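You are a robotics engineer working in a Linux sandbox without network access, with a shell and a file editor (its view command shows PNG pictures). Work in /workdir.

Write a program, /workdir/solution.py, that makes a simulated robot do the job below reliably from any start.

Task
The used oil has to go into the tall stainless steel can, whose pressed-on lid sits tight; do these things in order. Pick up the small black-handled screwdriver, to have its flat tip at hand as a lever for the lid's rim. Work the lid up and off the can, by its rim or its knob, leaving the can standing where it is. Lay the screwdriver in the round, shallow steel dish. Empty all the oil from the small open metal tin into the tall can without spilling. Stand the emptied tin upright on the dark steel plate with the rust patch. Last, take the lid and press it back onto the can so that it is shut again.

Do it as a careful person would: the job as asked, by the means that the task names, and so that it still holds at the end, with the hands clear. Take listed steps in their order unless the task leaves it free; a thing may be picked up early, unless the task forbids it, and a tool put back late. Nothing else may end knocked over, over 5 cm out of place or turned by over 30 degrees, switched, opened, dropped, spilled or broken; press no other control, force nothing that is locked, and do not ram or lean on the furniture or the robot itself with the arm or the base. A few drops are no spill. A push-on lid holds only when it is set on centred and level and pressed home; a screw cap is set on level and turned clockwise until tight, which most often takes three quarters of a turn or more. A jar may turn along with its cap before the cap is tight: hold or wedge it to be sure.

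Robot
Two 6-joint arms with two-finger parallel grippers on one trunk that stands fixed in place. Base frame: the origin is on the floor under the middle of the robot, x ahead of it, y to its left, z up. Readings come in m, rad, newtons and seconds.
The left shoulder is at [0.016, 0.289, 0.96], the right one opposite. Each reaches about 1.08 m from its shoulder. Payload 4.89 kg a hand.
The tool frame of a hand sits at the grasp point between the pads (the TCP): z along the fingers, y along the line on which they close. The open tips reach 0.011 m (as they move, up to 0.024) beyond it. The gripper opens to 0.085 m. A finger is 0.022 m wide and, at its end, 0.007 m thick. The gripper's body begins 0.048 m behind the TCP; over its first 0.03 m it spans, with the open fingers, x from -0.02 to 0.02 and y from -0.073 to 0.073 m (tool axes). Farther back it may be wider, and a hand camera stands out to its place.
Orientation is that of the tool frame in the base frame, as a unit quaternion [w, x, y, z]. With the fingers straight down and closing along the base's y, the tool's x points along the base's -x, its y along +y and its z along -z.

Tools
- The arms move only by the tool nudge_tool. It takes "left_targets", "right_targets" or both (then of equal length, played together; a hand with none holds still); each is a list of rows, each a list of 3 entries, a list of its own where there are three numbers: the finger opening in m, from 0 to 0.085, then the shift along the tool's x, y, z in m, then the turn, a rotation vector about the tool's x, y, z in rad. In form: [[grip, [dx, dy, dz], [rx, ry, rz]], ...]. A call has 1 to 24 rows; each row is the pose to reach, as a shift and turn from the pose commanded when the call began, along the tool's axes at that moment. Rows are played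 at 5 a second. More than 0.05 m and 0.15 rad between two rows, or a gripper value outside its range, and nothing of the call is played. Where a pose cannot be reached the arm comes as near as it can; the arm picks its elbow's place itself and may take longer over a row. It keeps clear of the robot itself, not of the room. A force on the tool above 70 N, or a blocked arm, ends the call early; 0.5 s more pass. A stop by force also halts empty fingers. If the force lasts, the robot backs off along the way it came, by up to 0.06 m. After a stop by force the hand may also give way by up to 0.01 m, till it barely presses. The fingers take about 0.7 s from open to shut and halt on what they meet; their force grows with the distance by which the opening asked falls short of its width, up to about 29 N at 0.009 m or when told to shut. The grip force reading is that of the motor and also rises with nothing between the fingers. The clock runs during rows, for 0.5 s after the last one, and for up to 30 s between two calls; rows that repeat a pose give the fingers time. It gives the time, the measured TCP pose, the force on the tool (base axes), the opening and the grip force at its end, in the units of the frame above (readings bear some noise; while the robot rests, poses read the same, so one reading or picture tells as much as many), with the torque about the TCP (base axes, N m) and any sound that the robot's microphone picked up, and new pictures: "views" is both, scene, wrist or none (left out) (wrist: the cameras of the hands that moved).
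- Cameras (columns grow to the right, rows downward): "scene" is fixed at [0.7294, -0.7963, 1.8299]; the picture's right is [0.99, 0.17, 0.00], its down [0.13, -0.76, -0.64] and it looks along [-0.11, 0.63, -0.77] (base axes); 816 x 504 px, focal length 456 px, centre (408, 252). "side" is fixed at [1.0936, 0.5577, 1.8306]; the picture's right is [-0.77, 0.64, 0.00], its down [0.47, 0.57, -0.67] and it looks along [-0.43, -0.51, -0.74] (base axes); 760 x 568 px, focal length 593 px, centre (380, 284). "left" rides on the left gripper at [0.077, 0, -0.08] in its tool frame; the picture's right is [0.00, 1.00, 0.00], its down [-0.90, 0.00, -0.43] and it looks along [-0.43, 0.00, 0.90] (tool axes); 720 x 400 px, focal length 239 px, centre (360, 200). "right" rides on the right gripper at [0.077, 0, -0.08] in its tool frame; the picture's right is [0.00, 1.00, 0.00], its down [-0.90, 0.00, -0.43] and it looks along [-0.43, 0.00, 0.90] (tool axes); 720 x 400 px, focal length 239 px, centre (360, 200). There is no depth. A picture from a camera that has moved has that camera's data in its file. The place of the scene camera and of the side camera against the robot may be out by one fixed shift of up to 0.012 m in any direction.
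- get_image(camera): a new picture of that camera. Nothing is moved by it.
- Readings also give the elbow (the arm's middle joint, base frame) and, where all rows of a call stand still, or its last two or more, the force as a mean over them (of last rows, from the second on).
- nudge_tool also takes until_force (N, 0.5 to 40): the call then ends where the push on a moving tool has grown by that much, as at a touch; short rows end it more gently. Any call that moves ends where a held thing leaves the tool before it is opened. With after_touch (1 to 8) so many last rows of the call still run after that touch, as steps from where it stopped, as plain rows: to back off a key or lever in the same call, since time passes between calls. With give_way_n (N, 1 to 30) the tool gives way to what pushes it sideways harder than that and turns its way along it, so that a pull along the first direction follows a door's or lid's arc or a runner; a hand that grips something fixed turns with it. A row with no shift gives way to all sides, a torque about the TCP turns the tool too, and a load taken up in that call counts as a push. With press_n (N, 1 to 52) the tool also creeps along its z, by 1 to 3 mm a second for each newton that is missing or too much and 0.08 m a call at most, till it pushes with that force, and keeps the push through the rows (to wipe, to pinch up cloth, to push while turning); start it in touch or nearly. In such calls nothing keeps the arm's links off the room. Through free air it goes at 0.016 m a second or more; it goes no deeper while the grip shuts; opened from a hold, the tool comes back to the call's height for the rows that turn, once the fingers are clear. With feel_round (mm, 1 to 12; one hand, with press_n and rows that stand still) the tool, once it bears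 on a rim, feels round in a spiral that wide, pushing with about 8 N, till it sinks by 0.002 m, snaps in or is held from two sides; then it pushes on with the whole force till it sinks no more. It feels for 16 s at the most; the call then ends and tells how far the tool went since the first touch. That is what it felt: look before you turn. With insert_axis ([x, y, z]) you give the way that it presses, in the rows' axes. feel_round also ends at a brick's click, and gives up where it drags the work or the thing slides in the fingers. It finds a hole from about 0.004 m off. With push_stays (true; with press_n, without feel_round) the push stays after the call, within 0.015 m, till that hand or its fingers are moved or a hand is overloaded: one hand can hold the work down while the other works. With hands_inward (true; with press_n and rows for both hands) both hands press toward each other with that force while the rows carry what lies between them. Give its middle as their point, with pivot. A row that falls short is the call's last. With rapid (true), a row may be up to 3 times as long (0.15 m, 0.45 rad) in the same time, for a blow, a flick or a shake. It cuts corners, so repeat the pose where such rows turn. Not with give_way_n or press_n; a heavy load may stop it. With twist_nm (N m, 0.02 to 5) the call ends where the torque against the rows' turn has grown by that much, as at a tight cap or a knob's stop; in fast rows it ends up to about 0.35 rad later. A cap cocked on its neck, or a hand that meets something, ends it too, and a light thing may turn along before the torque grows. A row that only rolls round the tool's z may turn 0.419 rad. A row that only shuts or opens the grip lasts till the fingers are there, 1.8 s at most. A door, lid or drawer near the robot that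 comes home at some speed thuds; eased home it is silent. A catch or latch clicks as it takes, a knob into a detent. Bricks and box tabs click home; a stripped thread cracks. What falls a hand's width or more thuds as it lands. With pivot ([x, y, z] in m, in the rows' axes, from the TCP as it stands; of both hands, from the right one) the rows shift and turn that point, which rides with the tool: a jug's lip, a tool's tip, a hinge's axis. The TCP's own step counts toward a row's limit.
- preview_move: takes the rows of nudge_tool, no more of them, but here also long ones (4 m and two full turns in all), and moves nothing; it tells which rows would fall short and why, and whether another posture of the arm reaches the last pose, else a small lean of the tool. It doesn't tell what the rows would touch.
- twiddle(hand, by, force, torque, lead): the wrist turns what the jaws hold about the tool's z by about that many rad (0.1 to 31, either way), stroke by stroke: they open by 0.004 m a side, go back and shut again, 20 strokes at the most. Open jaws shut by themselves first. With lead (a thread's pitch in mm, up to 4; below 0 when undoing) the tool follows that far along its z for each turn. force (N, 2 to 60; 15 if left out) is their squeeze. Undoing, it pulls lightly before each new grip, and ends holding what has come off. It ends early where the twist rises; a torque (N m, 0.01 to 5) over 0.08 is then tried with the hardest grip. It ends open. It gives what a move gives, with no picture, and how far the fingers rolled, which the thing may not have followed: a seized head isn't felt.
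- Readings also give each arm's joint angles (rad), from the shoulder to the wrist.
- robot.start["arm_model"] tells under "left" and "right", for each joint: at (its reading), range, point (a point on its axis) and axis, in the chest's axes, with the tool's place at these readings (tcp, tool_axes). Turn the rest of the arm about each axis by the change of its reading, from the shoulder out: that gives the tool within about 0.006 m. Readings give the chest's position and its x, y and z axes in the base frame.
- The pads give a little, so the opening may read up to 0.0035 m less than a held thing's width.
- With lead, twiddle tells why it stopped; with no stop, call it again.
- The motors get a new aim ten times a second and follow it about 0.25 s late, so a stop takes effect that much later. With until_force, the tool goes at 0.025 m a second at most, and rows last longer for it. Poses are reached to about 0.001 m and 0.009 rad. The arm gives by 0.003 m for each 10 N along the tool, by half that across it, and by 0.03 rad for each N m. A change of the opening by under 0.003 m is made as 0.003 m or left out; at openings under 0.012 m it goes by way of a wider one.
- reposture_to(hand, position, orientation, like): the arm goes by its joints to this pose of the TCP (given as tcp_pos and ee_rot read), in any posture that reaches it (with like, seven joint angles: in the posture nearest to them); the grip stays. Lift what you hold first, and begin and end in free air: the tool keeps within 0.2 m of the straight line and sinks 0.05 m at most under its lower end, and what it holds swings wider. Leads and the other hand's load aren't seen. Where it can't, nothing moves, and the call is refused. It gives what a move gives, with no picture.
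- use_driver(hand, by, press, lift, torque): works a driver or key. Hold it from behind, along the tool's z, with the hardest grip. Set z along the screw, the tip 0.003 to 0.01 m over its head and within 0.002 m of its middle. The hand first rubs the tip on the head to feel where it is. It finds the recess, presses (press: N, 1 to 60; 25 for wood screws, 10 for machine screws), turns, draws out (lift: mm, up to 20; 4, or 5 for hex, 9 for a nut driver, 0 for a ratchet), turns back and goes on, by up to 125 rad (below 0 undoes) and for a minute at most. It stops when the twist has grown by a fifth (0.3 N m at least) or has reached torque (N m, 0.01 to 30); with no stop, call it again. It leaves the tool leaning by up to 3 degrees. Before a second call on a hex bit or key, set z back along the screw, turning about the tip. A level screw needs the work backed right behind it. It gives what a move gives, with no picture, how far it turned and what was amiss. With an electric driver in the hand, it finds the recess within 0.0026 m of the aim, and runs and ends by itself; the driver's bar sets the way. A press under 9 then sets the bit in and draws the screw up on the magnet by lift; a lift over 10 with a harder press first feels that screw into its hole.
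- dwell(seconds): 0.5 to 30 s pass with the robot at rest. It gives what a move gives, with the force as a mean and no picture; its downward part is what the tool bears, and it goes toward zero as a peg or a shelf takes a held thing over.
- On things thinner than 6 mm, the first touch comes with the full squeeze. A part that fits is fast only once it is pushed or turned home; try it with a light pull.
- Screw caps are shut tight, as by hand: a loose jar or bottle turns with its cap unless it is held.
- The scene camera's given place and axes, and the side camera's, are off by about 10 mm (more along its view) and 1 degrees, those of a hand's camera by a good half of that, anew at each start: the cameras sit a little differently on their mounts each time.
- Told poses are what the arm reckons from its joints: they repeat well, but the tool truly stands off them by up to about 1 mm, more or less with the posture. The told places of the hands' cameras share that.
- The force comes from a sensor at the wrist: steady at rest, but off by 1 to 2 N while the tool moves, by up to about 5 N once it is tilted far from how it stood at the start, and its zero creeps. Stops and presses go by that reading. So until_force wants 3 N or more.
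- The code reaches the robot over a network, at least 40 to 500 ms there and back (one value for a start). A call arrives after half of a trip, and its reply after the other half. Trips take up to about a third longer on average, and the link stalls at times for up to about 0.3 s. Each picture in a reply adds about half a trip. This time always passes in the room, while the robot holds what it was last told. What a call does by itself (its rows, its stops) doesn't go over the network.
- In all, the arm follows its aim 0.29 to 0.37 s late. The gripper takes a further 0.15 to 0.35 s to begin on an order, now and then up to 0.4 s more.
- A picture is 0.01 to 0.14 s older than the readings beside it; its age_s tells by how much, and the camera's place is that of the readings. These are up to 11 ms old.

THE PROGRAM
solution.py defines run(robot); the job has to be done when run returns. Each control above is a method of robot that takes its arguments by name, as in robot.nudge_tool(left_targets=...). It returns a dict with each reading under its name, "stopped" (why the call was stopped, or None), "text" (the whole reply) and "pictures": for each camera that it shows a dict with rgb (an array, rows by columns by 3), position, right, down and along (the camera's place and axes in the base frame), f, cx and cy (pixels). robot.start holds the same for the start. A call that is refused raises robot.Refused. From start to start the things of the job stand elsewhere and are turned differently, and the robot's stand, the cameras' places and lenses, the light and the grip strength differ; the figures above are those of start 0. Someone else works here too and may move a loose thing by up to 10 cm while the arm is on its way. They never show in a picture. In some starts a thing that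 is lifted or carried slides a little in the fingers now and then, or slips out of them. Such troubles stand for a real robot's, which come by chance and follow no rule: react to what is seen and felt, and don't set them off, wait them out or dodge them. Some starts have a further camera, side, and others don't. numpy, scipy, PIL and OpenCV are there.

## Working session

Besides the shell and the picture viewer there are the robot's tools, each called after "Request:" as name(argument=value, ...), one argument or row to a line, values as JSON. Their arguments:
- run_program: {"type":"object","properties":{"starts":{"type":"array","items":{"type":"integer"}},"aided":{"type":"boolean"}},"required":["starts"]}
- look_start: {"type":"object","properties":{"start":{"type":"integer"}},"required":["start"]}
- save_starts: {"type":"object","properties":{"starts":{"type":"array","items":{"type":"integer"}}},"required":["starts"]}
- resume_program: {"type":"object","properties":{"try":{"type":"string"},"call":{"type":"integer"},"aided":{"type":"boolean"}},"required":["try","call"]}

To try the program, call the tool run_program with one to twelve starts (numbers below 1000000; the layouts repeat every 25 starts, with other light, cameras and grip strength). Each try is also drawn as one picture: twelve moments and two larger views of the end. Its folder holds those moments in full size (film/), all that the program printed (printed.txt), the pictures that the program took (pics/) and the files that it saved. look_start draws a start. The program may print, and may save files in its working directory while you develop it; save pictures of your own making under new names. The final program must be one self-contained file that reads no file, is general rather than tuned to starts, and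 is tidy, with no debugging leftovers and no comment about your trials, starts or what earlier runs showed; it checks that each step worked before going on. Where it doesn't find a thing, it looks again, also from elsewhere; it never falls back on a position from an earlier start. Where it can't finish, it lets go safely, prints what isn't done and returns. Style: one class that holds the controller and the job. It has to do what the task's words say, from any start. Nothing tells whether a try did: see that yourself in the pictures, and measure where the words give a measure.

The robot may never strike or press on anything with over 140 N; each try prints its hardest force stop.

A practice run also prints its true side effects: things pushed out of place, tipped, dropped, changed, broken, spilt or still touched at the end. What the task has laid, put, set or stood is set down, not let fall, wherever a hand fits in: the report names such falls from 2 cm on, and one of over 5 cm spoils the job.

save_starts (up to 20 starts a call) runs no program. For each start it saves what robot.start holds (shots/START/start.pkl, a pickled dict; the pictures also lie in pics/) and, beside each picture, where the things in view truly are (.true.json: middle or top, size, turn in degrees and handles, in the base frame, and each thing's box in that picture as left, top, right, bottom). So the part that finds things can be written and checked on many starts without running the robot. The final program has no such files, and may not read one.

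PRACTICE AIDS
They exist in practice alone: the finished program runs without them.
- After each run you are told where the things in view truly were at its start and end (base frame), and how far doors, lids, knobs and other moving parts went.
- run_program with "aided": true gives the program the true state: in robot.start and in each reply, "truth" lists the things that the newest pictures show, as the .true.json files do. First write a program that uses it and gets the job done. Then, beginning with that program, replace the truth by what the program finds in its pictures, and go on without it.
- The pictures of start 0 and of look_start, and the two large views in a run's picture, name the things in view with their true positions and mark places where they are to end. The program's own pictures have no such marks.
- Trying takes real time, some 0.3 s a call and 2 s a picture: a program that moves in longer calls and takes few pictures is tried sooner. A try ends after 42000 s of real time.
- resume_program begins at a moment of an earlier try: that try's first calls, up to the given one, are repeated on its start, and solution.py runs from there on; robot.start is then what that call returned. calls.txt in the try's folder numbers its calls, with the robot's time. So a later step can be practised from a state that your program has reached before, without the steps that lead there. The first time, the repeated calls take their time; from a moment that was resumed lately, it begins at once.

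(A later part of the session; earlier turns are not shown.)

```bash
cd /workdir && ls && cat mk.sh && cat src/a_head.py && cat src/b_motion.py
```

```text
__pycache__
dev0.py
dev1.py
e1.py
e10.py
e11.py
e12.py
e13.py
e14.py
e15.py
e16.py
e17.py
e18.py
e2.py
e3.py
e4.py
e5.py
e6.py
e7.py
e8.py
e9.py
fake.py
fp.py
jumps.py
kin.py
last.sh
lay.py
lib.py
lv.sh
mk.sh
mont.py
off.py
ortho.py
pics
runs
scan.py
shots
sol_off.py
solution.py
src
start0
t.py
t2.py
tab.py
v
v1.py
v2.py
v3.py
v4.py
#!/bin/bash
cd /workdir; cat src/*.py $@ > solution.py; python3 -m py_compile solution.py
"""Empty the tin of used oil into the tall can and shut the can again."""
import itertools

import cv2
import numpy as np
from scipy.optimize import least_squares

HANDS = ("left", "right")
UP = np.array([0.0, 0.0, 1.0])

# Heights over the floor and sizes of the things, in metres.
BENCH = 0.88
TRAVEL = BENCH + 0.29
CAN_RADIUS, CAN_TOP = 0.0585, BENCH + 0.182
LID_RADIUS, LID_SEAT = 0.063, BENCH + 0.162
LID_HEIGHT, KNOB_HEIGHT = 0.027, 0.044
TIN_RADIUS, TIN_HEIGHT, TIN_GRASP = 0.033, 0.042, 0.024
DISH_RADIUS, DISH_HEIGHT, DISH_FLOOR = 0.075, 0.042, 0.0135
PLATE_LENGTH, PLATE_WIDTH, PLATE_HEIGHT = 0.14, 0.09, 0.01
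DRIVER_LENGTH, HANDLE_LENGTH, HANDLE_WIDTH = 0.081, 0.048, 0.013
SIZES = {"can": (CAN_RADIUS, CAN_TOP - BENCH), "lid": (LID_RADIUS, KNOB_HEIGHT), "tin": (TIN_RADIUS, TIN_HEIGHT),
         "dish": (DISH_RADIUS, DISH_HEIGHT), "plate": (0.083, PLATE_HEIGHT), "screwdriver": (0.057, HANDLE_WIDTH)}
GRIP_WIDTH = {"screwdriver": HANDLE_WIDTH, "lid": 0.0225, "tin": 2 * TIN_RADIUS}
WIDE_OPEN = 0.085

# A hand's camera in the tool frame, and a line of sight from it that passes clear of the fingers.
CAMERA, SIGHT = np.array([0.077, 0.0, -0.08]), np.array([-0.225, 0.0, 0.974])

# The left hand's poses for the survey (the right one keeps beside it): x, y, z, lean, roll.
SURVEY = ((0.58, 0.42, 1.20, 35, 0), (0.72, 0.30, 1.22, 0, 0), (0.70, 0.14, 1.22, 0, 90),
          (0.62, 0.16, 1.22, 15, 145), (0.50, 0.40, 1.20, 45, 145))

# The hand as balls in the tool frame: x, y, z, radius.
HAND_BALLS = np.array([
    [0, 0.052, -0.055, 0.022], [0, -0.052, -0.055, 0.022], [0, 0, -0.085, 0.04], [0, 0, -0.13, 0.042],
    [0, 0, -0.18, 0.046], [0, 0, -0.242, 0.062], [0.08, 0, -0.087, 0.023], [-0.042, 0, -0.11, 0.025]])


def turn(vector):
    """The rotation matrix of a rotation vector."""
    return cv2.Rodrigues(np.asarray(vector, float))[0]


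def turn_vector(rotation):
    """The rotation vector of a rotation matrix."""
    return cv2.Rodrigues(np.ascontiguousarray(rotation))[0].ravel()


def yaw(degrees):
    return turn(UP * np.radians(degrees))


def heading(degrees):
    return yaw(degrees)[:, 0]


def bearing(vector):
    return np.degrees(np.arctan2(vector[1], vector[0]))


def aim(azimuth, lean, roll=0.0):
    """Fingers leaning from straight down toward an azimuth; with no roll the camera hangs below them."""
    return yaw(azimuth) @ turn([0, np.radians(180 - lean), 0]) @ yaw(roll)


def at(place, height):
    return np.array([place[0], place[1], height], float)


def apart(a, b):
    return float(np.hypot(a[0] - b[0], a[1] - b[1]))


def grid(middle, halves, step):
    """Points on a level plane around a middle; the first index runs along x."""
    x, y = (np.arange(-round(half / step), round(half / step) + 1) * step for half in np.broadcast_to(halves, 2))
    return np.stack(np.broadcast_arrays(x[:, None], y, 0.0), axis=2) + middle


def summit(scores):
    """The place of a map's highest point, between its cells, and a matrix for how sharp it is; None at the border."""
    i, j = np.unravel_index(scores.argmax(), scores.shape)
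    if not (0 < i < scores.shape[0] - 1 and 0 < j < scores.shape[1] - 1):
        return None
    near = scores[i - 1:i + 2, j - 1:j + 2].astype(float)
    twist = (near[0, 0] + near[2, 2] - near[0, 2] - near[2, 0]) / 4
    bend = -np.array([[np.diff(near[:, 1], 2)[0], twist], [twist, np.diff(near[1], 2)[0]]])
    values, vectors = np.linalg.eigh(bend)
    if values[0] <= 1e-6:
        return None
    slope = np.array([near[2, 1] - near[0, 1], near[1, 2] - near[1, 0]]) / 2
    return [i, j] + np.linalg.solve(bend, slope).clip(-1, 1), vectors * np.sqrt(values / values[1]) @ vectors.T


def circle(radius):
    """An outline as two rows of complex numbers: its points and its directions."""
    around = np.exp(2j * np.pi * np.arange(720) / 720)
    return np.array([radius * around, 1j * around])


def strokes(*ends):
    """An outline of straight strokes, each from one complex point to another."""
    parts = [(np.linspace(a, b, int(abs(b - a) / 0.0004)), (b - a) / abs(b - a)) for a, b in ends]
    return np.hstack([[points, np.full(len(points), direction)] for points, direction in parts])


def box(length, width):
    corners = [complex(x * length, y * width) / 2 for x, y in ((1, 1), (-1, 1), (-1, -1), (1, -1))]
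    return list(zip(corners, corners[1:] + corners[:1]))


# What each thing looks like: its outlines (height over its foot, weight, line), the turn after which it looks the
# same again, and the score from which it counts as seen.
SHAPES = {
    "lid": ([(0.0245, 0.45, circle(0.06)), (0.028, 0.35, circle(0.031)), (0.0415, 0.2, circle(0.0112))], 0, 0.22),
    "can": ([(0.1805, 1, circle(0.0573))], 0, 0.5),
    "tin": ([(TIN_HEIGHT, 1, circle(0.0321))], 0, 0.3),
    "dish": ([(DISH_HEIGHT, 0.5, circle(DISH_RADIUS)), (DISH_FLOOR, 0.5, circle(0.0635))], 0, 0.25),
    "plate": ([(PLATE_HEIGHT, 1, strokes(*box(PLATE_LENGTH, PLATE_WIDTH)))], 180, 0.2),
    "screwdriver": ([(HANDLE_WIDTH / 2, 1, strokes(*box(HANDLE_LENGTH, HANDLE_WIDTH), *(
        (HANDLE_LENGTH / 2 + side, DRIVER_LENGTH - HANDLE_LENGTH / 2 + side) for side in (-0.002j, 0.002j))))],
        360, 0.25)}

# The black of the handle and the plate's rust: a mixture of red, green and blue, its blur, the contrast that is
# enough, spots on the mark and spots around it.
MARKS = {"screwdriver": ([0, -1, 0], 0.002, 0.35, [-0.016, 0, 0.016], strokes(*box(0.068, 0.028))[0, ::16]),
         "plate": ([1, -1, 0], 0.008, 0.15, [0], strokes(*box(0.125, 0.085))[0, ::50])}


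class OilJob:
    """The controller of both arms and the job that they do."""

    def __init__(self, robot):
        self.robot = robot
        self.reply = robot.start
        self.arms = {hand: self.read_arm(robot.start, hand) for hand in HANDS}
        self.home = {hand: self.joints(hand) for hand in HANDS}
        self.aimed = {hand: self.pose(hand) for hand in HANDS}
        self.opening = dict.fromkeys(HANDS, WIDE_OPEN)
        self.held = dict.fromkeys(HANDS)
        self.grasp_axes = {}
        self.mount = {hand: np.zeros(6) for hand in HANDS}
        self.wood = {}
        self.views = []
        self.corner = None
        self.bare = None
        self.places = {}
        self.turns = {}
        self.lid_fast = True
        self.driver_tip = None
        self.driver_used = False
        self.sense = -1

    # ------------------------------------------------------------------ readings

    def pose(self, hand):
        w, *axis = self.reply[hand + "_ee_rot"]
        length = max(np.linalg.norm(axis), 1e-12)
        return (np.array(self.reply[hand + "_tcp_pos"], float),
                turn(np.array(axis) * 2 * np.arctan2(length, w) / length))

    def joints(self, hand):
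        return np.array(self.reply[hand + "_joint angles"], float)[self.arms[hand]["moving"]]

    def gap(self, hand):
        return self.reply[hand + "_finger_gap"]

    def lift_force(self, hand):
        """The mean upward force on the resting tool."""
        self.note(self.robot.dwell(seconds=0.5))
        return self.reply[hand + "_ft_force"][2]

    def note(self, reply):
        """Take in a reply: its readings, the lid's sounds, and whether a hand has lost its load."""
        self.reply = {**self.reply, **reply}
        heard = " ".join(line for line in reply["text"].splitlines() if line.startswith("heard"))
        if "pop" in heard or "snap" in heard:
            self.lid_fast = heard.rfind("snap") > heard.rfind("pop")
        for hand, name in self.held.items():
            told = "left the tool" in (reply["stopped"] or "") and hand + " hand" in reply["stopped"]
            if name and (told or self.gap(hand) < 0.5 * GRIP_WIDTH[name]):
                self.held[hand] = None
                self.aimed = {each: self.pose(each) for each in HANDS}
                place = self.aimed[hand][0]
                on_can = name == "lid" and apart(place, self.places["can"]) < 0.04
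                self.places[name] = at(place, LID_SEAT if on_can else BENCH)
                raise RuntimeError(f"the {name} slipped out of the {hand} hand")

    # ------------------------------------------------------------------ kinematics and clearance

    @staticmethod
    def read_arm(start, hand):
        model = start["arm_model"][hand]
        moving = [i for i, (low, high) in enumerate(model["range"]) if high > low]
        chest, origin = np.array(start["chest axes"], float).T, np.array(start["chest position"], float)
        axes = np.array(model["axis"], float)[moving] @ chest.T
        left, _, right = np.linalg.svd(chest @ np.array(model["tool_axes"], float).T)
        return {"moving": moving, "at": np.array(model["at"], float)[moving],
                "range": np.array(model["range"], float)[moving],
                "points": np.array(model["point"], float)[moving] @ chest.T + origin,
                "axes": axes / np.linalg.norm(axes, axis=1, keepdims=True),
                "tcp": chest @ np.array(model["tcp"], float) + origin, "tool": left @ right}

    def forward(self, hand, angles):
        """The tool's place and axes, and each joint's point and axis, at these joint angles."""
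        arm = self.arms[hand]
        rotation, shift, points, axes = np.eye(3), np.zeros(3), [], []
        for point, axis, angle in zip(arm["points"], arm["axes"], angles - arm["at"]):
            points.append(rotation @ point + shift)
            axes.append(rotation @ axis)
            rotation = rotation @ turn(axis * angle)
            shift = points[-1] - rotation @ point
        return rotation @ arm["tcp"] + shift, rotation @ arm["tool"], np.array(points), np.array(axes)

    def inverse(self, hand, place, axes, near=None):
        """Joint angles for a pose, or None. With near, the wrist keeps its winding."""
        angles = (self.home[hand] if near is None else near).copy()
        if near is None:
            _, rest, _, hinges = self.forward(hand, angles)
            winding = np.sign(hinges[5] @ rest[:, 2])
            swing = np.cross(rest[:, 2], axes[:, 2])
            rest = turn(swing * np.arccos(np.clip(rest[:, 2] @ axes[:, 2], -1, 1))
                        / max(np.linalg.norm(swing), 1e-9)) @ rest
            angles[5] += winding * np.radians(bearing(rest.T @ axes[:, 0]))
        for _ in range(40):
            now, tool, points, hinges = self.forward(hand, angles)
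            error = np.r_[place - now, 0.3 * turn_vector(axes @ tool.T)]
            if np.linalg.norm(error) < 2e-4:
                if near is None:
                    angles[5] = (angles[5] + np.pi) % (2 * np.pi) - np.pi
                return angles if self.joint_room(hand, angles) > 0 else None
            jacobian = np.vstack([np.cross(hinges, now - points).T, 0.3 * hinges.T])
            step = jacobian.T @ np.linalg.solve(jacobian @ jacobian.T + 1e-4 * np.eye(6), error)
            angles += step * min(1.0, 0.4 / np.abs(step).max())
        return None

    def joint_room(self, hand, angles):
        """How far, in rad, the arm is from its joints' stops, a stretched elbow and a straight wrist."""
        low, high = self.arms[hand]["range"].T
        return min((angles - low).min() - 0.04, (high - angles).min() - 0.04, angles[2] - 0.25,
                   np.sin(angles[4]) - 0.3)

    def obstacles(self, but=()):
        """What stands on the bench, and last the bench itself, as rows of x, y, radius, top."""
        rows = [[*place[:2], SIZES[name][0], place[2] + SIZES[name][1]] for name, place in self.places.items()
                if name not in but and name not in self.held.values() and SIZES[name][1] > 0.02]
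        return np.array(rows + [[0.0, 0.0, 9.0, BENCH]])

    def clearance(self, hand, angles, opening, but=()):
        """The least distance of hand and forearm from the bench and what stands on it."""
        place, axes, points, _ = self.forward(hand, angles)
        fingers = [[0, side * (opening / 2 + out), z, radius] for side in (-1, 1)
                   for out, z, radius in ((0.002, 0.005, 0.011), (0.008, -0.022, 0.015))]
        balls = np.vstack([fingers, HAND_BALLS])
        centres = np.vstack([balls[:, :3] @ axes.T + place, points[3], points[4]])
        radii = np.r_[balls[:, 3], 0.068, 0.068]
        things = self.obstacles(but)
        aside = np.linalg.norm(centres[:, None, :2] - things[:, :2], axis=2) - things[:, 2]
        above = centres[:, None, 2] - things[:, 3]
        gaps = np.hypot(np.maximum(aside, 0), np.maximum(above, 0)) - radii[:, None]
        gaps[:len(fingers), -1] = 1.0
        return gaps.min()

    def merit(self, hand, poses, opening, but=(), angles=None):
        """How well the arm passes through these poses in turn; not above zero where it cannot."""
        worst = 1.0
        for place, axes in poses:
            angles = self.inverse(hand, place, axes, angles)
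            if angles is None:
                return -1.0
            worst = min(worst, self.joint_room(hand, angles) / 0.15,
                        self.clearance(hand, angles, opening, but) / 0.025)
        return worst

    def outward(self, hand, place):
        """The azimuth from an arm's foot to a place."""
        return bearing(at(place, 0) - at(self.arms[hand]["points"][0], 0))

    @staticmethod
    def best(choices, merit, what):
        """The first choice with full merit, else the one with most."""
        found, most = None, 0.0
        for choice in choices:
            value = merit(choice)
            if value >= 1.0:
                return choice
            if value > most:
                found, most = choice, value
        if found is None:
            raise RuntimeError("there is no safe way to " + what)
        return found

    # ------------------------------------------------------------------ motion

    def line(self, hand, place=None, axes=None, step=0.04, rows=1, start=None):
        """Poses along a straight line; what is left out stays as it is."""
        place0, axes0 = start or self.aimed[hand]
        shift = np.zeros(3) if place is None else place - place0
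        swing = np.zeros(3) if axes is None else turn_vector(axes @ axes0.T)
        rows = max(rows, int(np.ceil(max(np.linalg.norm(shift) / step, np.linalg.norm(swing) / (3 * step)))))
        return [(place0 + shift * share, turn(swing * share) @ axes0) for share in np.arange(1, rows + 1) / rows]

    def gentle(self, hand, place, axes=None, start=None):
        """Poses along a straight line that begins and ends slowly."""
        fine = self.line(hand, place, axes, 0.001, start=start)
        shares = np.linspace(0, 1, len(fine) // 20 + 4)[1:]
        return [fine[int(round((len(fine) - 1) * share ** 2 * (3 - 2 * share)))] for share in shares]

    def across(self, hand, start, goal, begin, end):
        """Poses along a straight line, turning as the joints do from begin to end, so the wrist winds its open way."""
        path, pose = [], start
        for share in np.arange(1, 61) / 60:
            further = goal if share == 1 else (start[0] + (goal[0] - start[0]) * share,
                                               self.forward(hand, begin + (end - begin) * share)[1])
            if (share == 1 or np.linalg.norm(further[0] - pose[0]) > 0.034
                    or np.linalg.norm(turn_vector(further[1] @ pose[1].T)) > 0.09):
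                path += self.line(hand, *further, step=0.048, start=pose)
                pose = further
        return path

    def route(self, hand, place, axes):
        """Poses up, across and down to a pose: over the can's height, or as high as the arm reaches."""
        place0, axes0 = self.aimed[hand]
        begin, end = self.joints(hand), self.inverse(hand, place, axes)
        if end is None:
            raise RuntimeError(f"the {hand} hand cannot reach {place.round(2)}")

        def legs(height):
            first, last = (at(place0, max(place0[2], height)), axes0), (at(place, max(place[2], height)), axes)
            return first, self.across(hand, first, last, begin, end), last

        if self.held[hand] in ("tin", "lid"):
            first, _, last = legs(TRAVEL - 0.02)
            return (self.gentle(hand, *first) + self.gentle(hand, *last, start=first)
                    + self.gentle(hand, place, start=last))
        for height in TRAVEL - np.array([0, 0.04, 0.08, 0.12, 0]):
            first, middle, last = legs(height)
            if self.merit(hand, [first] + middle[::3] + [last], self.opening[hand], angles=begin) > 0:
                break
        return ((self.line(hand, *first) if first[0][2] > place0[2] + 1e-3 else []) + middle
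                + (self.line(hand, place, start=last) if last[0][2] > place[2] + 1e-3 else []))

    def play(self, paths, **options):
        """Run the hands' poses together; tells whether a touch that was asked for ended them early."""
        count = max(map(len, paths.values()))
        paths = {hand: path + path[-1:] * (count - len(path)) for hand, path in paths.items()}
        for first in range(0, count, 24):
            targets = {}
            for hand, path in paths.items():
                place0, axes0 = self.aimed[hand]
                targets[hand + "_targets"] = [
                    [self.opening[hand], (axes0.T @ (place - place0)).tolist(), turn_vector(axes0.T @ axes).tolist()]
                    for place, axes in path[first:first + 24]]
            self.note(self.robot.nudge_tool(**targets, **options))
            stopped = self.reply["stopped"]
            for hand, path in paths.items():
                self.aimed[hand] = self.pose(hand) if stopped or "press_n" in options else path[first:first + 24][-1]
            if stopped and not options:
                raise RuntimeError(stopped)
            if stopped:
                return True
        for hand in paths:
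            if np.linalg.norm(self.aimed[hand][0] - self.pose(hand)[0]) > 0.025:
                self.aimed[hand] = self.pose(hand)
                raise RuntimeError(f"the {hand} hand did not get where it was sent")
        return False

    def move(self, hand, place=None, axes=None, step=0.04, rows=1, **options):
        return self.play({hand: self.line(hand, place, axes, step, rows)}, **options)

    def shift(self, hand, by, **options):
        return self.move(hand, self.aimed[hand][0] + by, **options)

    def go(self, hand, place, axes):
        self.play({hand: self.route(hand, place, axes)})

    def grip(self, hand, opening):
        self.opening[hand] = opening
        self.move(hand, rows=2)

    def rest(self, hand):
        """Take a hand out of the way, in front of the bench and off to its own side."""
        place = self.aimed[hand][0]
        if "can" in self.places and place[2] < CAN_TOP and apart(place, self.places["can"]) < 0.13:
            self.shift(hand, heading(bearing(place - self.places["can"])) * 0.025, step=0.01)
        place = at(self.arms[hand]["points"][0] + [0.42, 0, 0], TRAVEL + 0.05)
        self.go(hand, place, aim(0, 20))
```

```bash
cd /workdir && cat src/c_vision.py && cat src/d_find.py
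```

```text
    # ------------------------------------------------------------------ pictures

    def look(self, hand):
        """A picture from the camera of a hand at rest, with all that is needed to measure in it."""
        self.note(self.robot.dwell(seconds=0.5))
        self.aimed[hand] = self.pose(hand)
        self.note(self.robot.get_image(camera=hand))
        return self.view(hand, self.reply["pictures"][hand], self.pose(hand), self.gap(hand))

    @staticmethod
    def view(hand, picture, tool, gap):
        rgb = np.asarray(picture["rgb"], np.float32)
        return {"hand": hand, "rgb": rgb, "grey": rgb.mean(axis=2), "tool": tool, "gap": gap, "f": picture["f"],
                "eye": np.array(picture["position"], float), "middle": np.array([picture["cx"], picture["cy"]]) - 0.5,
                "frame": np.array([picture[axis] for axis in ("right", "down", "along")], float).T}

    def camera(self, view, mount=None):
        """Place and axes of a view's camera, corrected for how it sits on the hand."""
        mount = self.mount[view["hand"]] if mount is None else mount
        return view["eye"] + view["frame"] @ mount[:3], view["frame"] @ turn(mount[3:])

    def project(self, view, points):
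        eye, frame = self.camera(view)
        local = (points - eye) @ frame
        return (local[..., :2] * view["f"] / np.maximum(local[..., 2:], 1e-3) + view["middle"]).astype(np.float32)

    def back_project(self, view, pixels, height, mount=None):
        """Where the rays through these pixels meet a level plane."""
        eye, frame = self.camera(view, mount)
        rays = (pixels - view["middle"]) / view["f"] @ frame[:, :2].T + frame[:, 2]
        return eye + rays * (height - eye[2]) / np.minimum(rays[..., 2:], -1e-3)

    def unhidden(self, view):
        """1 where the hand's own fingers leave the picture free."""
        place, axes = view["tool"]
        half = view["gap"] / 2
        reach = 0.025 - 0.014 * (view["gap"] / WIDE_OPEN) ** 2
        pad = [(0.012, half, half + 0.009, reach), (0.012, half, half + 0.016, -0.027)]
        link = [(0.019, half - 0.012, half + 0.02, -0.022), (0.02, 0.0, half + 0.04, -0.06)]
        palm = [(0.035, 0.0, 0.045, -0.05), (0.035, 0.0, 0.045, -0.08)]
        free = np.ones(view["grey"].shape, np.uint8)
        for side, part in itertools.product((-1, 1), (pad, link, palm)):
            corners = np.array([[x, side * y, z] for wide, *ys, z in part for x in (-wide, wide) for y in ys])
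            cv2.fillConvexPoly(free, cv2.convexHull(self.project(view, corners @ axes.T + place)).astype(np.int32), 0)
        free[[0, -1]] = free[:, [0, -1]] = 0
        return cv2.erode(free, np.ones((7, 7), np.uint8)).astype(np.float32)

    def sample(self, view, points, layer="grey"):
        """What the picture shows at a grid of points, and which of them can be seen."""
        pixels = self.project(view, points)
        return (cv2.remap(view[layer], pixels, None, cv2.INTER_LINEAR, borderMode=cv2.BORDER_REPLICATE),
                cv2.remap(self.unhidden(view), pixels, None, cv2.INTER_NEAREST) > 0)

    def calibrate(self, views):
        """Find how a camera sits on its hand: the bench's grain has to agree between all its views."""
        hand, step, half = views[0]["hand"], 0.0015, 14
        points = grid(views[0]["tool"][0] * [0, 0.6, 0] + [0.8, 0, BENCH], (0.27, 0.5), step)
        for search, slack in ((22, 0.003), (6, 0.0008), (3, 0.0004)):
            flats, usable = [], []
            for view in views:
                flat, seen = self.sample(view, points)
                flat = np.log(flat + 10)
                flats.append(cv2.GaussianBlur(flat, (0, 0), 1.0) - cv2.GaussianBlur(flat, (0, 0), 5))
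                sight = self.camera(view)[0] - points
                seen &= sight[..., 2] > 0.5 * np.linalg.norm(sight, axis=2)
                usable.append(cv2.erode(seen.astype(np.uint8), np.ones((2 * half + 1,) * 2, np.uint8)) > 0)
            pairs, edge = [], half + search
            for a, b in itertools.combinations(range(len(views)), 2):
                matches = []
                for i, j in np.argwhere((usable[a] & usable[b])[edge:-edge:20, edge:-edge:20]) * 20 + edge:
                    scores = cv2.matchTemplate(flats[b][i - edge:i + edge + 1, j - edge:j + edge + 1],
                                               flats[a][i - half:i + half + 1, j - half:j + half + 1],
                                               cv2.TM_CCOEFF_NORMED)
                    peak = summit(scores)
                    if peak and scores.max() > 0.7:
                        matches.append((points[i, j], points[i, j] + at(peak[0] - search, 0) * step, peak[1]))
                if matches:
                    here, there, sharpness = map(np.array, zip(*matches))
                    pairs.append((views[a], self.project(views[a], here), views[b], self.project(views[b], there),
                                  sharpness))
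            if sum(len(pair[1]) for pair in pairs) < 40:
                raise RuntimeError(f"the {hand} camera does not see the bench")

            def misfit(mount):
                gaps = [np.einsum("nij,nj->ni", sharpness, (self.back_project(a, in_a, BENCH, mount)
                                                            - self.back_project(b, in_b, BENCH, mount))[:, :2])
                        for a, in_a, b, in_b, sharpness in pairs]
                return np.r_[np.concatenate(gaps).ravel() / slack, mount / 0.02]

            fit = least_squares(misfit, self.mount[hand], loss="cauchy", x_scale=0.01)
            self.mount[hand] = fit.x
        self.wood[hand] = np.log(10 + np.median(np.concatenate(
            [cv2.remap(a["rgb"], in_a[None], None, cv2.INTER_LINEAR)[0] for a, in_a, *_ in pairs]), axis=0))

    # ------------------------------------------------------------------ finding things

    def trust(self, view, points, seen):
        """How much a view tells of these points: nothing behind the fingers or the can, most from close above."""
        sight = self.camera(view)[0] - points
        distance = np.linalg.norm(sight, axis=2)
        if "can" in self.places and points[0, 0, 2] < LID_SEAT:
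            to_can = (self.places["can"] - points)[..., :2]
            along = sight[..., :2] * ((CAN_TOP + 0.01 - points[..., 2:]) / np.maximum(sight[..., 2:], 0.01))
            share = ((to_can * along).sum(axis=2) / (along ** 2).sum(axis=2).clip(1e-9)).clip(0, 1)
            seen = seen & (np.linalg.norm(to_can - along * share[..., None], axis=2) > LID_RADIUS + 0.003)
        return seen * (sight[..., 2] / distance - 0.3).clip(0) / distance ** 2

    def edges(self, views, points, step):
        """Edges that lie in the plane of these points, as doubled directions, and where any view saw it."""
        total, weights = 0, 0
        for view in views:
            flat, seen = self.sample(view, points, "rgb")
            flat = cv2.GaussianBlur(np.log(flat + 20), (0, 0), max(0.7, 0.0007 / step))
            along_x, along_y = np.gradient(flat, step, axis=(0, 1))
            slopes = along_y - 1j * along_x
            weight = self.trust(view, points, seen)
            strength = (np.abs(slopes) ** 2).mean(axis=2)
            total = total + weight * (slopes ** 2).mean(axis=2) / (strength + (30 + 0.03 / step) ** 2)
            weights = weights + weight
        return total / np.maximum(weights, 1e-6), (weights > 0).astype(float)

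    def colours(self, views, points):
        """The logarithm of the colours in a plane against the bench's wood, as most views have them."""
        layers = []
        for view in views:
            flat, seen = self.sample(view, points, "rgb")
            layers.append(np.where(self.trust(view, points, seen)[..., None] > 0.5,
                                   np.log(flat + 10) - self.wood[view["hand"]], np.inf))
        layers = np.sort(layers, axis=0)
        count = np.isfinite(layers).sum(axis=0, keepdims=True)
        middle = sum(np.take_along_axis(layers, index, 0)[0] for index in ((count - 1).clip(0) // 2, count // 2)) / 2
        return np.where(count[0] > 0, middle, 0).astype(np.float32), count[0, ..., 0] > 0

    @staticmethod
    def wooden(colours):
        red, green, blue = np.moveaxis(colours, 2, 0)
        return (np.abs(blue - red) < 0.16) & (np.abs(red - green) < 0.1) & (np.abs(green) < 0.55)

    def clue(self, name, views, points, step):
        """A function of the turn that tells, from 0 to 1, where on the bench a thing's colours suit it."""
        inside = (points[..., 0] > self.corner[0] + 0.012) & (points[..., 1] < self.corner[1] - 0.012)
        if name not in MARKS or step < 0.001:
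            return lambda spin: inside
        mixture, blur, enough, *spots = MARKS[name]
        colours, seen = self.colours(views, points)
        layer = np.where(seen, (colours @ mixture).clip(None, 1.0), float(name == "screwdriver"))
        layer = cv2.GaussianBlur(layer, (0, 0), blur / step)

        def contrast(spin):
            on, off = ([np.roll(layer, (-round(spot.real), -round(spot.imag)), (0, 1))
                        for spot in np.multiply(group, spin / step)] for group in spots)
            return ((np.min(on, axis=0) - np.max(off, axis=0)) / enough).clip(0, 1) * inside * seen
        return contrast

    def match(self, name, views, middle, halves, step, turns):
        """The best place and turn for a thing's outlines on a grid, and how well they lie on edges there."""
        outlines = SHAPES[name][0]
        rim = int(max(np.abs(outline[0]).max() for *_, outline in outlines) / step) + 2
        points = grid(middle, np.add(halves, rim * step), step)
        fields = [self.edges(views, points + UP * height, step) for height, *_ in outlines]
        likely = self.clue(name, views, points + UP * outlines[0][0], step)
        found = (middle, 0.0, 0.0)
        for degrees in turns:
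            spin = np.exp(1j * np.radians(degrees))
            scores = likely(spin)
            for (_, weight, (outline, directions)), (field, seen) in zip(outlines, fields):
                cells = tuple(np.round(part / step).astype(int) + rim for part in ((outline * spin).real,
                                                                                   (outline * spin).imag))
                kernel = np.zeros((2 * rim + 1,) * 2, complex)
                np.add.at(kernel, cells, (directions * spin) ** 2 / len(outline))
                along = cv2.filter2D(field.real, -1, kernel.real) + cv2.filter2D(field.imag, -1, kernel.imag)
                scores = scores * (along / cv2.filter2D(seen, -1, np.abs(kernel)).clip(0.7)).clip(0.01) ** weight
            scores = scores[rim:-rim, rim:-rim]
            if scores.max() > found[2]:
                peak = summit(scores)
                cell = peak[0] if peak else np.unravel_index(scores.argmax(), scores.shape)
                found = (at(points[rim, rim, :2] + np.multiply(cell, step), middle[2]), float(degrees), scores.max())
        return found

    def locate(self, name, views, middle, halves):
        """A thing's foot and turn near a middle that lies at its foot's height, and how sure that is."""
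        period = SHAPES[name][1]
        place, degrees, score = self.match(name, views, middle, halves, 0.002, range(0, max(period, 1), 6))
        place, degrees, _ = self.match(name, views, place, 0.004, 0.0005,
                                       degrees + np.arange(-5, 5.1) if period else [0])
        return place, degrees, score

    def survey(self):
        """Look over the bench with the free hands, and find all that is not known."""
        hands = [hand for hand in HANDS if self.held[hand] not in ("tin", "lid")]
        further = 0.03 * np.sin(len(self.views))
        views = []
        for x, y, z, lean, roll in SURVEY:
            goals = {"left": ([x + further, y, z], roll), "right": ([x + further, y - 0.6, z], -roll)}
            self.play({hand: self.route(hand, np.array(goals[hand][0]), aim(0, lean, goals[hand][1]))
                       for hand in hands})
            views += [self.look(hand) for hand in hands]
        self.views += views
        for hand in hands:
            if hand not in self.wood:
                self.calibrate([view for view in self.views if view["hand"] == hand])
        if self.bare is None:
            self.map_bench(views)
        for name in SHAPES:
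            if name not in self.places:
                feet = (LID_SEAT, BENCH)[:1 if self.lid_fast else 2] if name == "lid" else (BENCH,)
                self.record(name, *max((self.locate(name, views, np.array([0.74, 0.0, foot]), (0.24, 0.68))
                                        for foot in feet), key=lambda found: found[2])[:2])

    def map_bench(self, views):
        """Find the bench's front left corner, and how much bare wood there is around each of its points."""
        points = grid([0.76, 0.0, BENCH + 0.004], (0.3, 0.7), 0.004)
        colours, seen = self.colours(views, points)
        colours = cv2.GaussianBlur(colours, (0, 0), 1)
        bare = seen & self.wooden(colours) & (self.edges(views, points, 0.004)[0].real < 0.1)
        greyness = np.median(colours[:, 75:-75, 2] - colours[:, 75:-75, 0], axis=1)
        front = np.argmax(np.cumsum(greyness - np.median(greyness[:12]) / 2)) + 1
        end = np.argmax(np.cumsum(bare[front:].mean(axis=0) - 0.25))
        bare[:front] = bare[:, end:] = False
        self.corner = points[front, end]
        self.bare = points, cv2.distanceTransform(np.pad(bare, 1).astype(np.uint8), cv2.DIST_L2, 5)[1:-1, 1:-1] * 0.004

    def record(self, name, place, degrees):
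        self.places[name], self.turns[name] = place, degrees
        if name == "lid" and place[2] == LID_SEAT and (self.lid_fast or "can" not in self.places):
            self.places["can"] = at(place, BENCH)

    def look_at(self, name, hand, ways, distance, aside=(0, 0)):
        """A picture of a thing's last known place; ways gives the hand's axes for a place."""
        known = self.places[name]
        top = known + at(aside, SHAPES[name][0][0][0])
        poses = [(top - axes @ (CAMERA + SIGHT * far), axes)
                 for far in (distance, distance + 0.06) for axes in ways(known)]
        self.go(hand, *self.best(poses, lambda pose: self.merit(hand, [pose], self.opening[hand]),
                                 "look at the " + name))
        return self.look(hand)

    def find(self, name, hand, ways):
        """Look at a thing from close by till it is where it was last seen, and from elsewhere if need be."""
        if name not in self.places:
            self.survey()
        near = 0.25 if self.held[hand] == "tin" else 0.2
        for _ in range(3):
            known = self.places[name]
            for distance, aside in ((near, (0, 0)), (0.33, (0, 0)), (0.3, (-0.05, 0.08)), (0.3, (0.05, -0.08))):
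                view = self.look_at(name, hand, ways, distance, aside)
                place, degrees, score = self.locate(name, [view], known, 0.13 if distance == near else 0.18)
                if score > SHAPES[name][2]:
                    break
            else:
                break
            self.record(name, place, degrees)
            if apart(known, place) < 0.02:
                return place
        del self.places[name]
        raise RuntimeError(f"the {name} is not to be seen")

    def confirm(self, name, hand, ways, goal, within):
        """See that a thing which was let go has stayed near its goal."""
        score = self.locate(name, [self.look_at(name, hand, ways, 0.2)], goal, 0.7 * within)[2]
        if score < 0.6 * SHAPES[name][2] and apart(self.find(name, hand, ways), goal) > within:
            raise RuntimeError(f"the {name} has not stayed where it was put")

    def pre(self, hand, name, foot):
        pass

    def free_spots(self, name):
        """Places on bare wood with room for a thing, the roomiest and nearest first."""
        points, room = self.bare
        for other, place in self.places.items():
            if other not in self.held.values():
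                room = np.minimum(room, np.linalg.norm(points[..., :2] - place[:2], axis=2) - SIZES[other][0]
                                  - (0.04 if other in ("can", "tin") else 0))
        room, points = room[::5, ::5].ravel() - SIZES[name][0], points[::5, ::5].reshape(-1, 3)
        beside = self.places["can"][1] - 0.15
        cost = 0.2 * points[:, 0] + 0.1 * np.abs(points[:, 1] - beside) - np.minimum(room, 0.035)
        return [at(points[i], BENCH) for i in np.argsort(cost) if room[i] > 0.005][:40]

    def oil_left(self):
        """The share of the held tin's mouth that shows oil."""
        view = self.look("left")
        place, axes = view["tool"]
        upright = axes @ self.grasp_axes["left"].T
        disc = grid(UP * (TIN_HEIGHT - TIN_GRASP), TIN_RADIUS, 0.001)
        colours = np.log(self.sample(view, disc @ upright.T + place, "rgb")[0] + 10) - self.wood["left"]
        inside = np.linalg.norm(disc[..., :2], axis=2) < 0.85 * TIN_RADIUS
        return (colours[..., 1] - colours[..., 2] > 0.4)[inside].mean()
```

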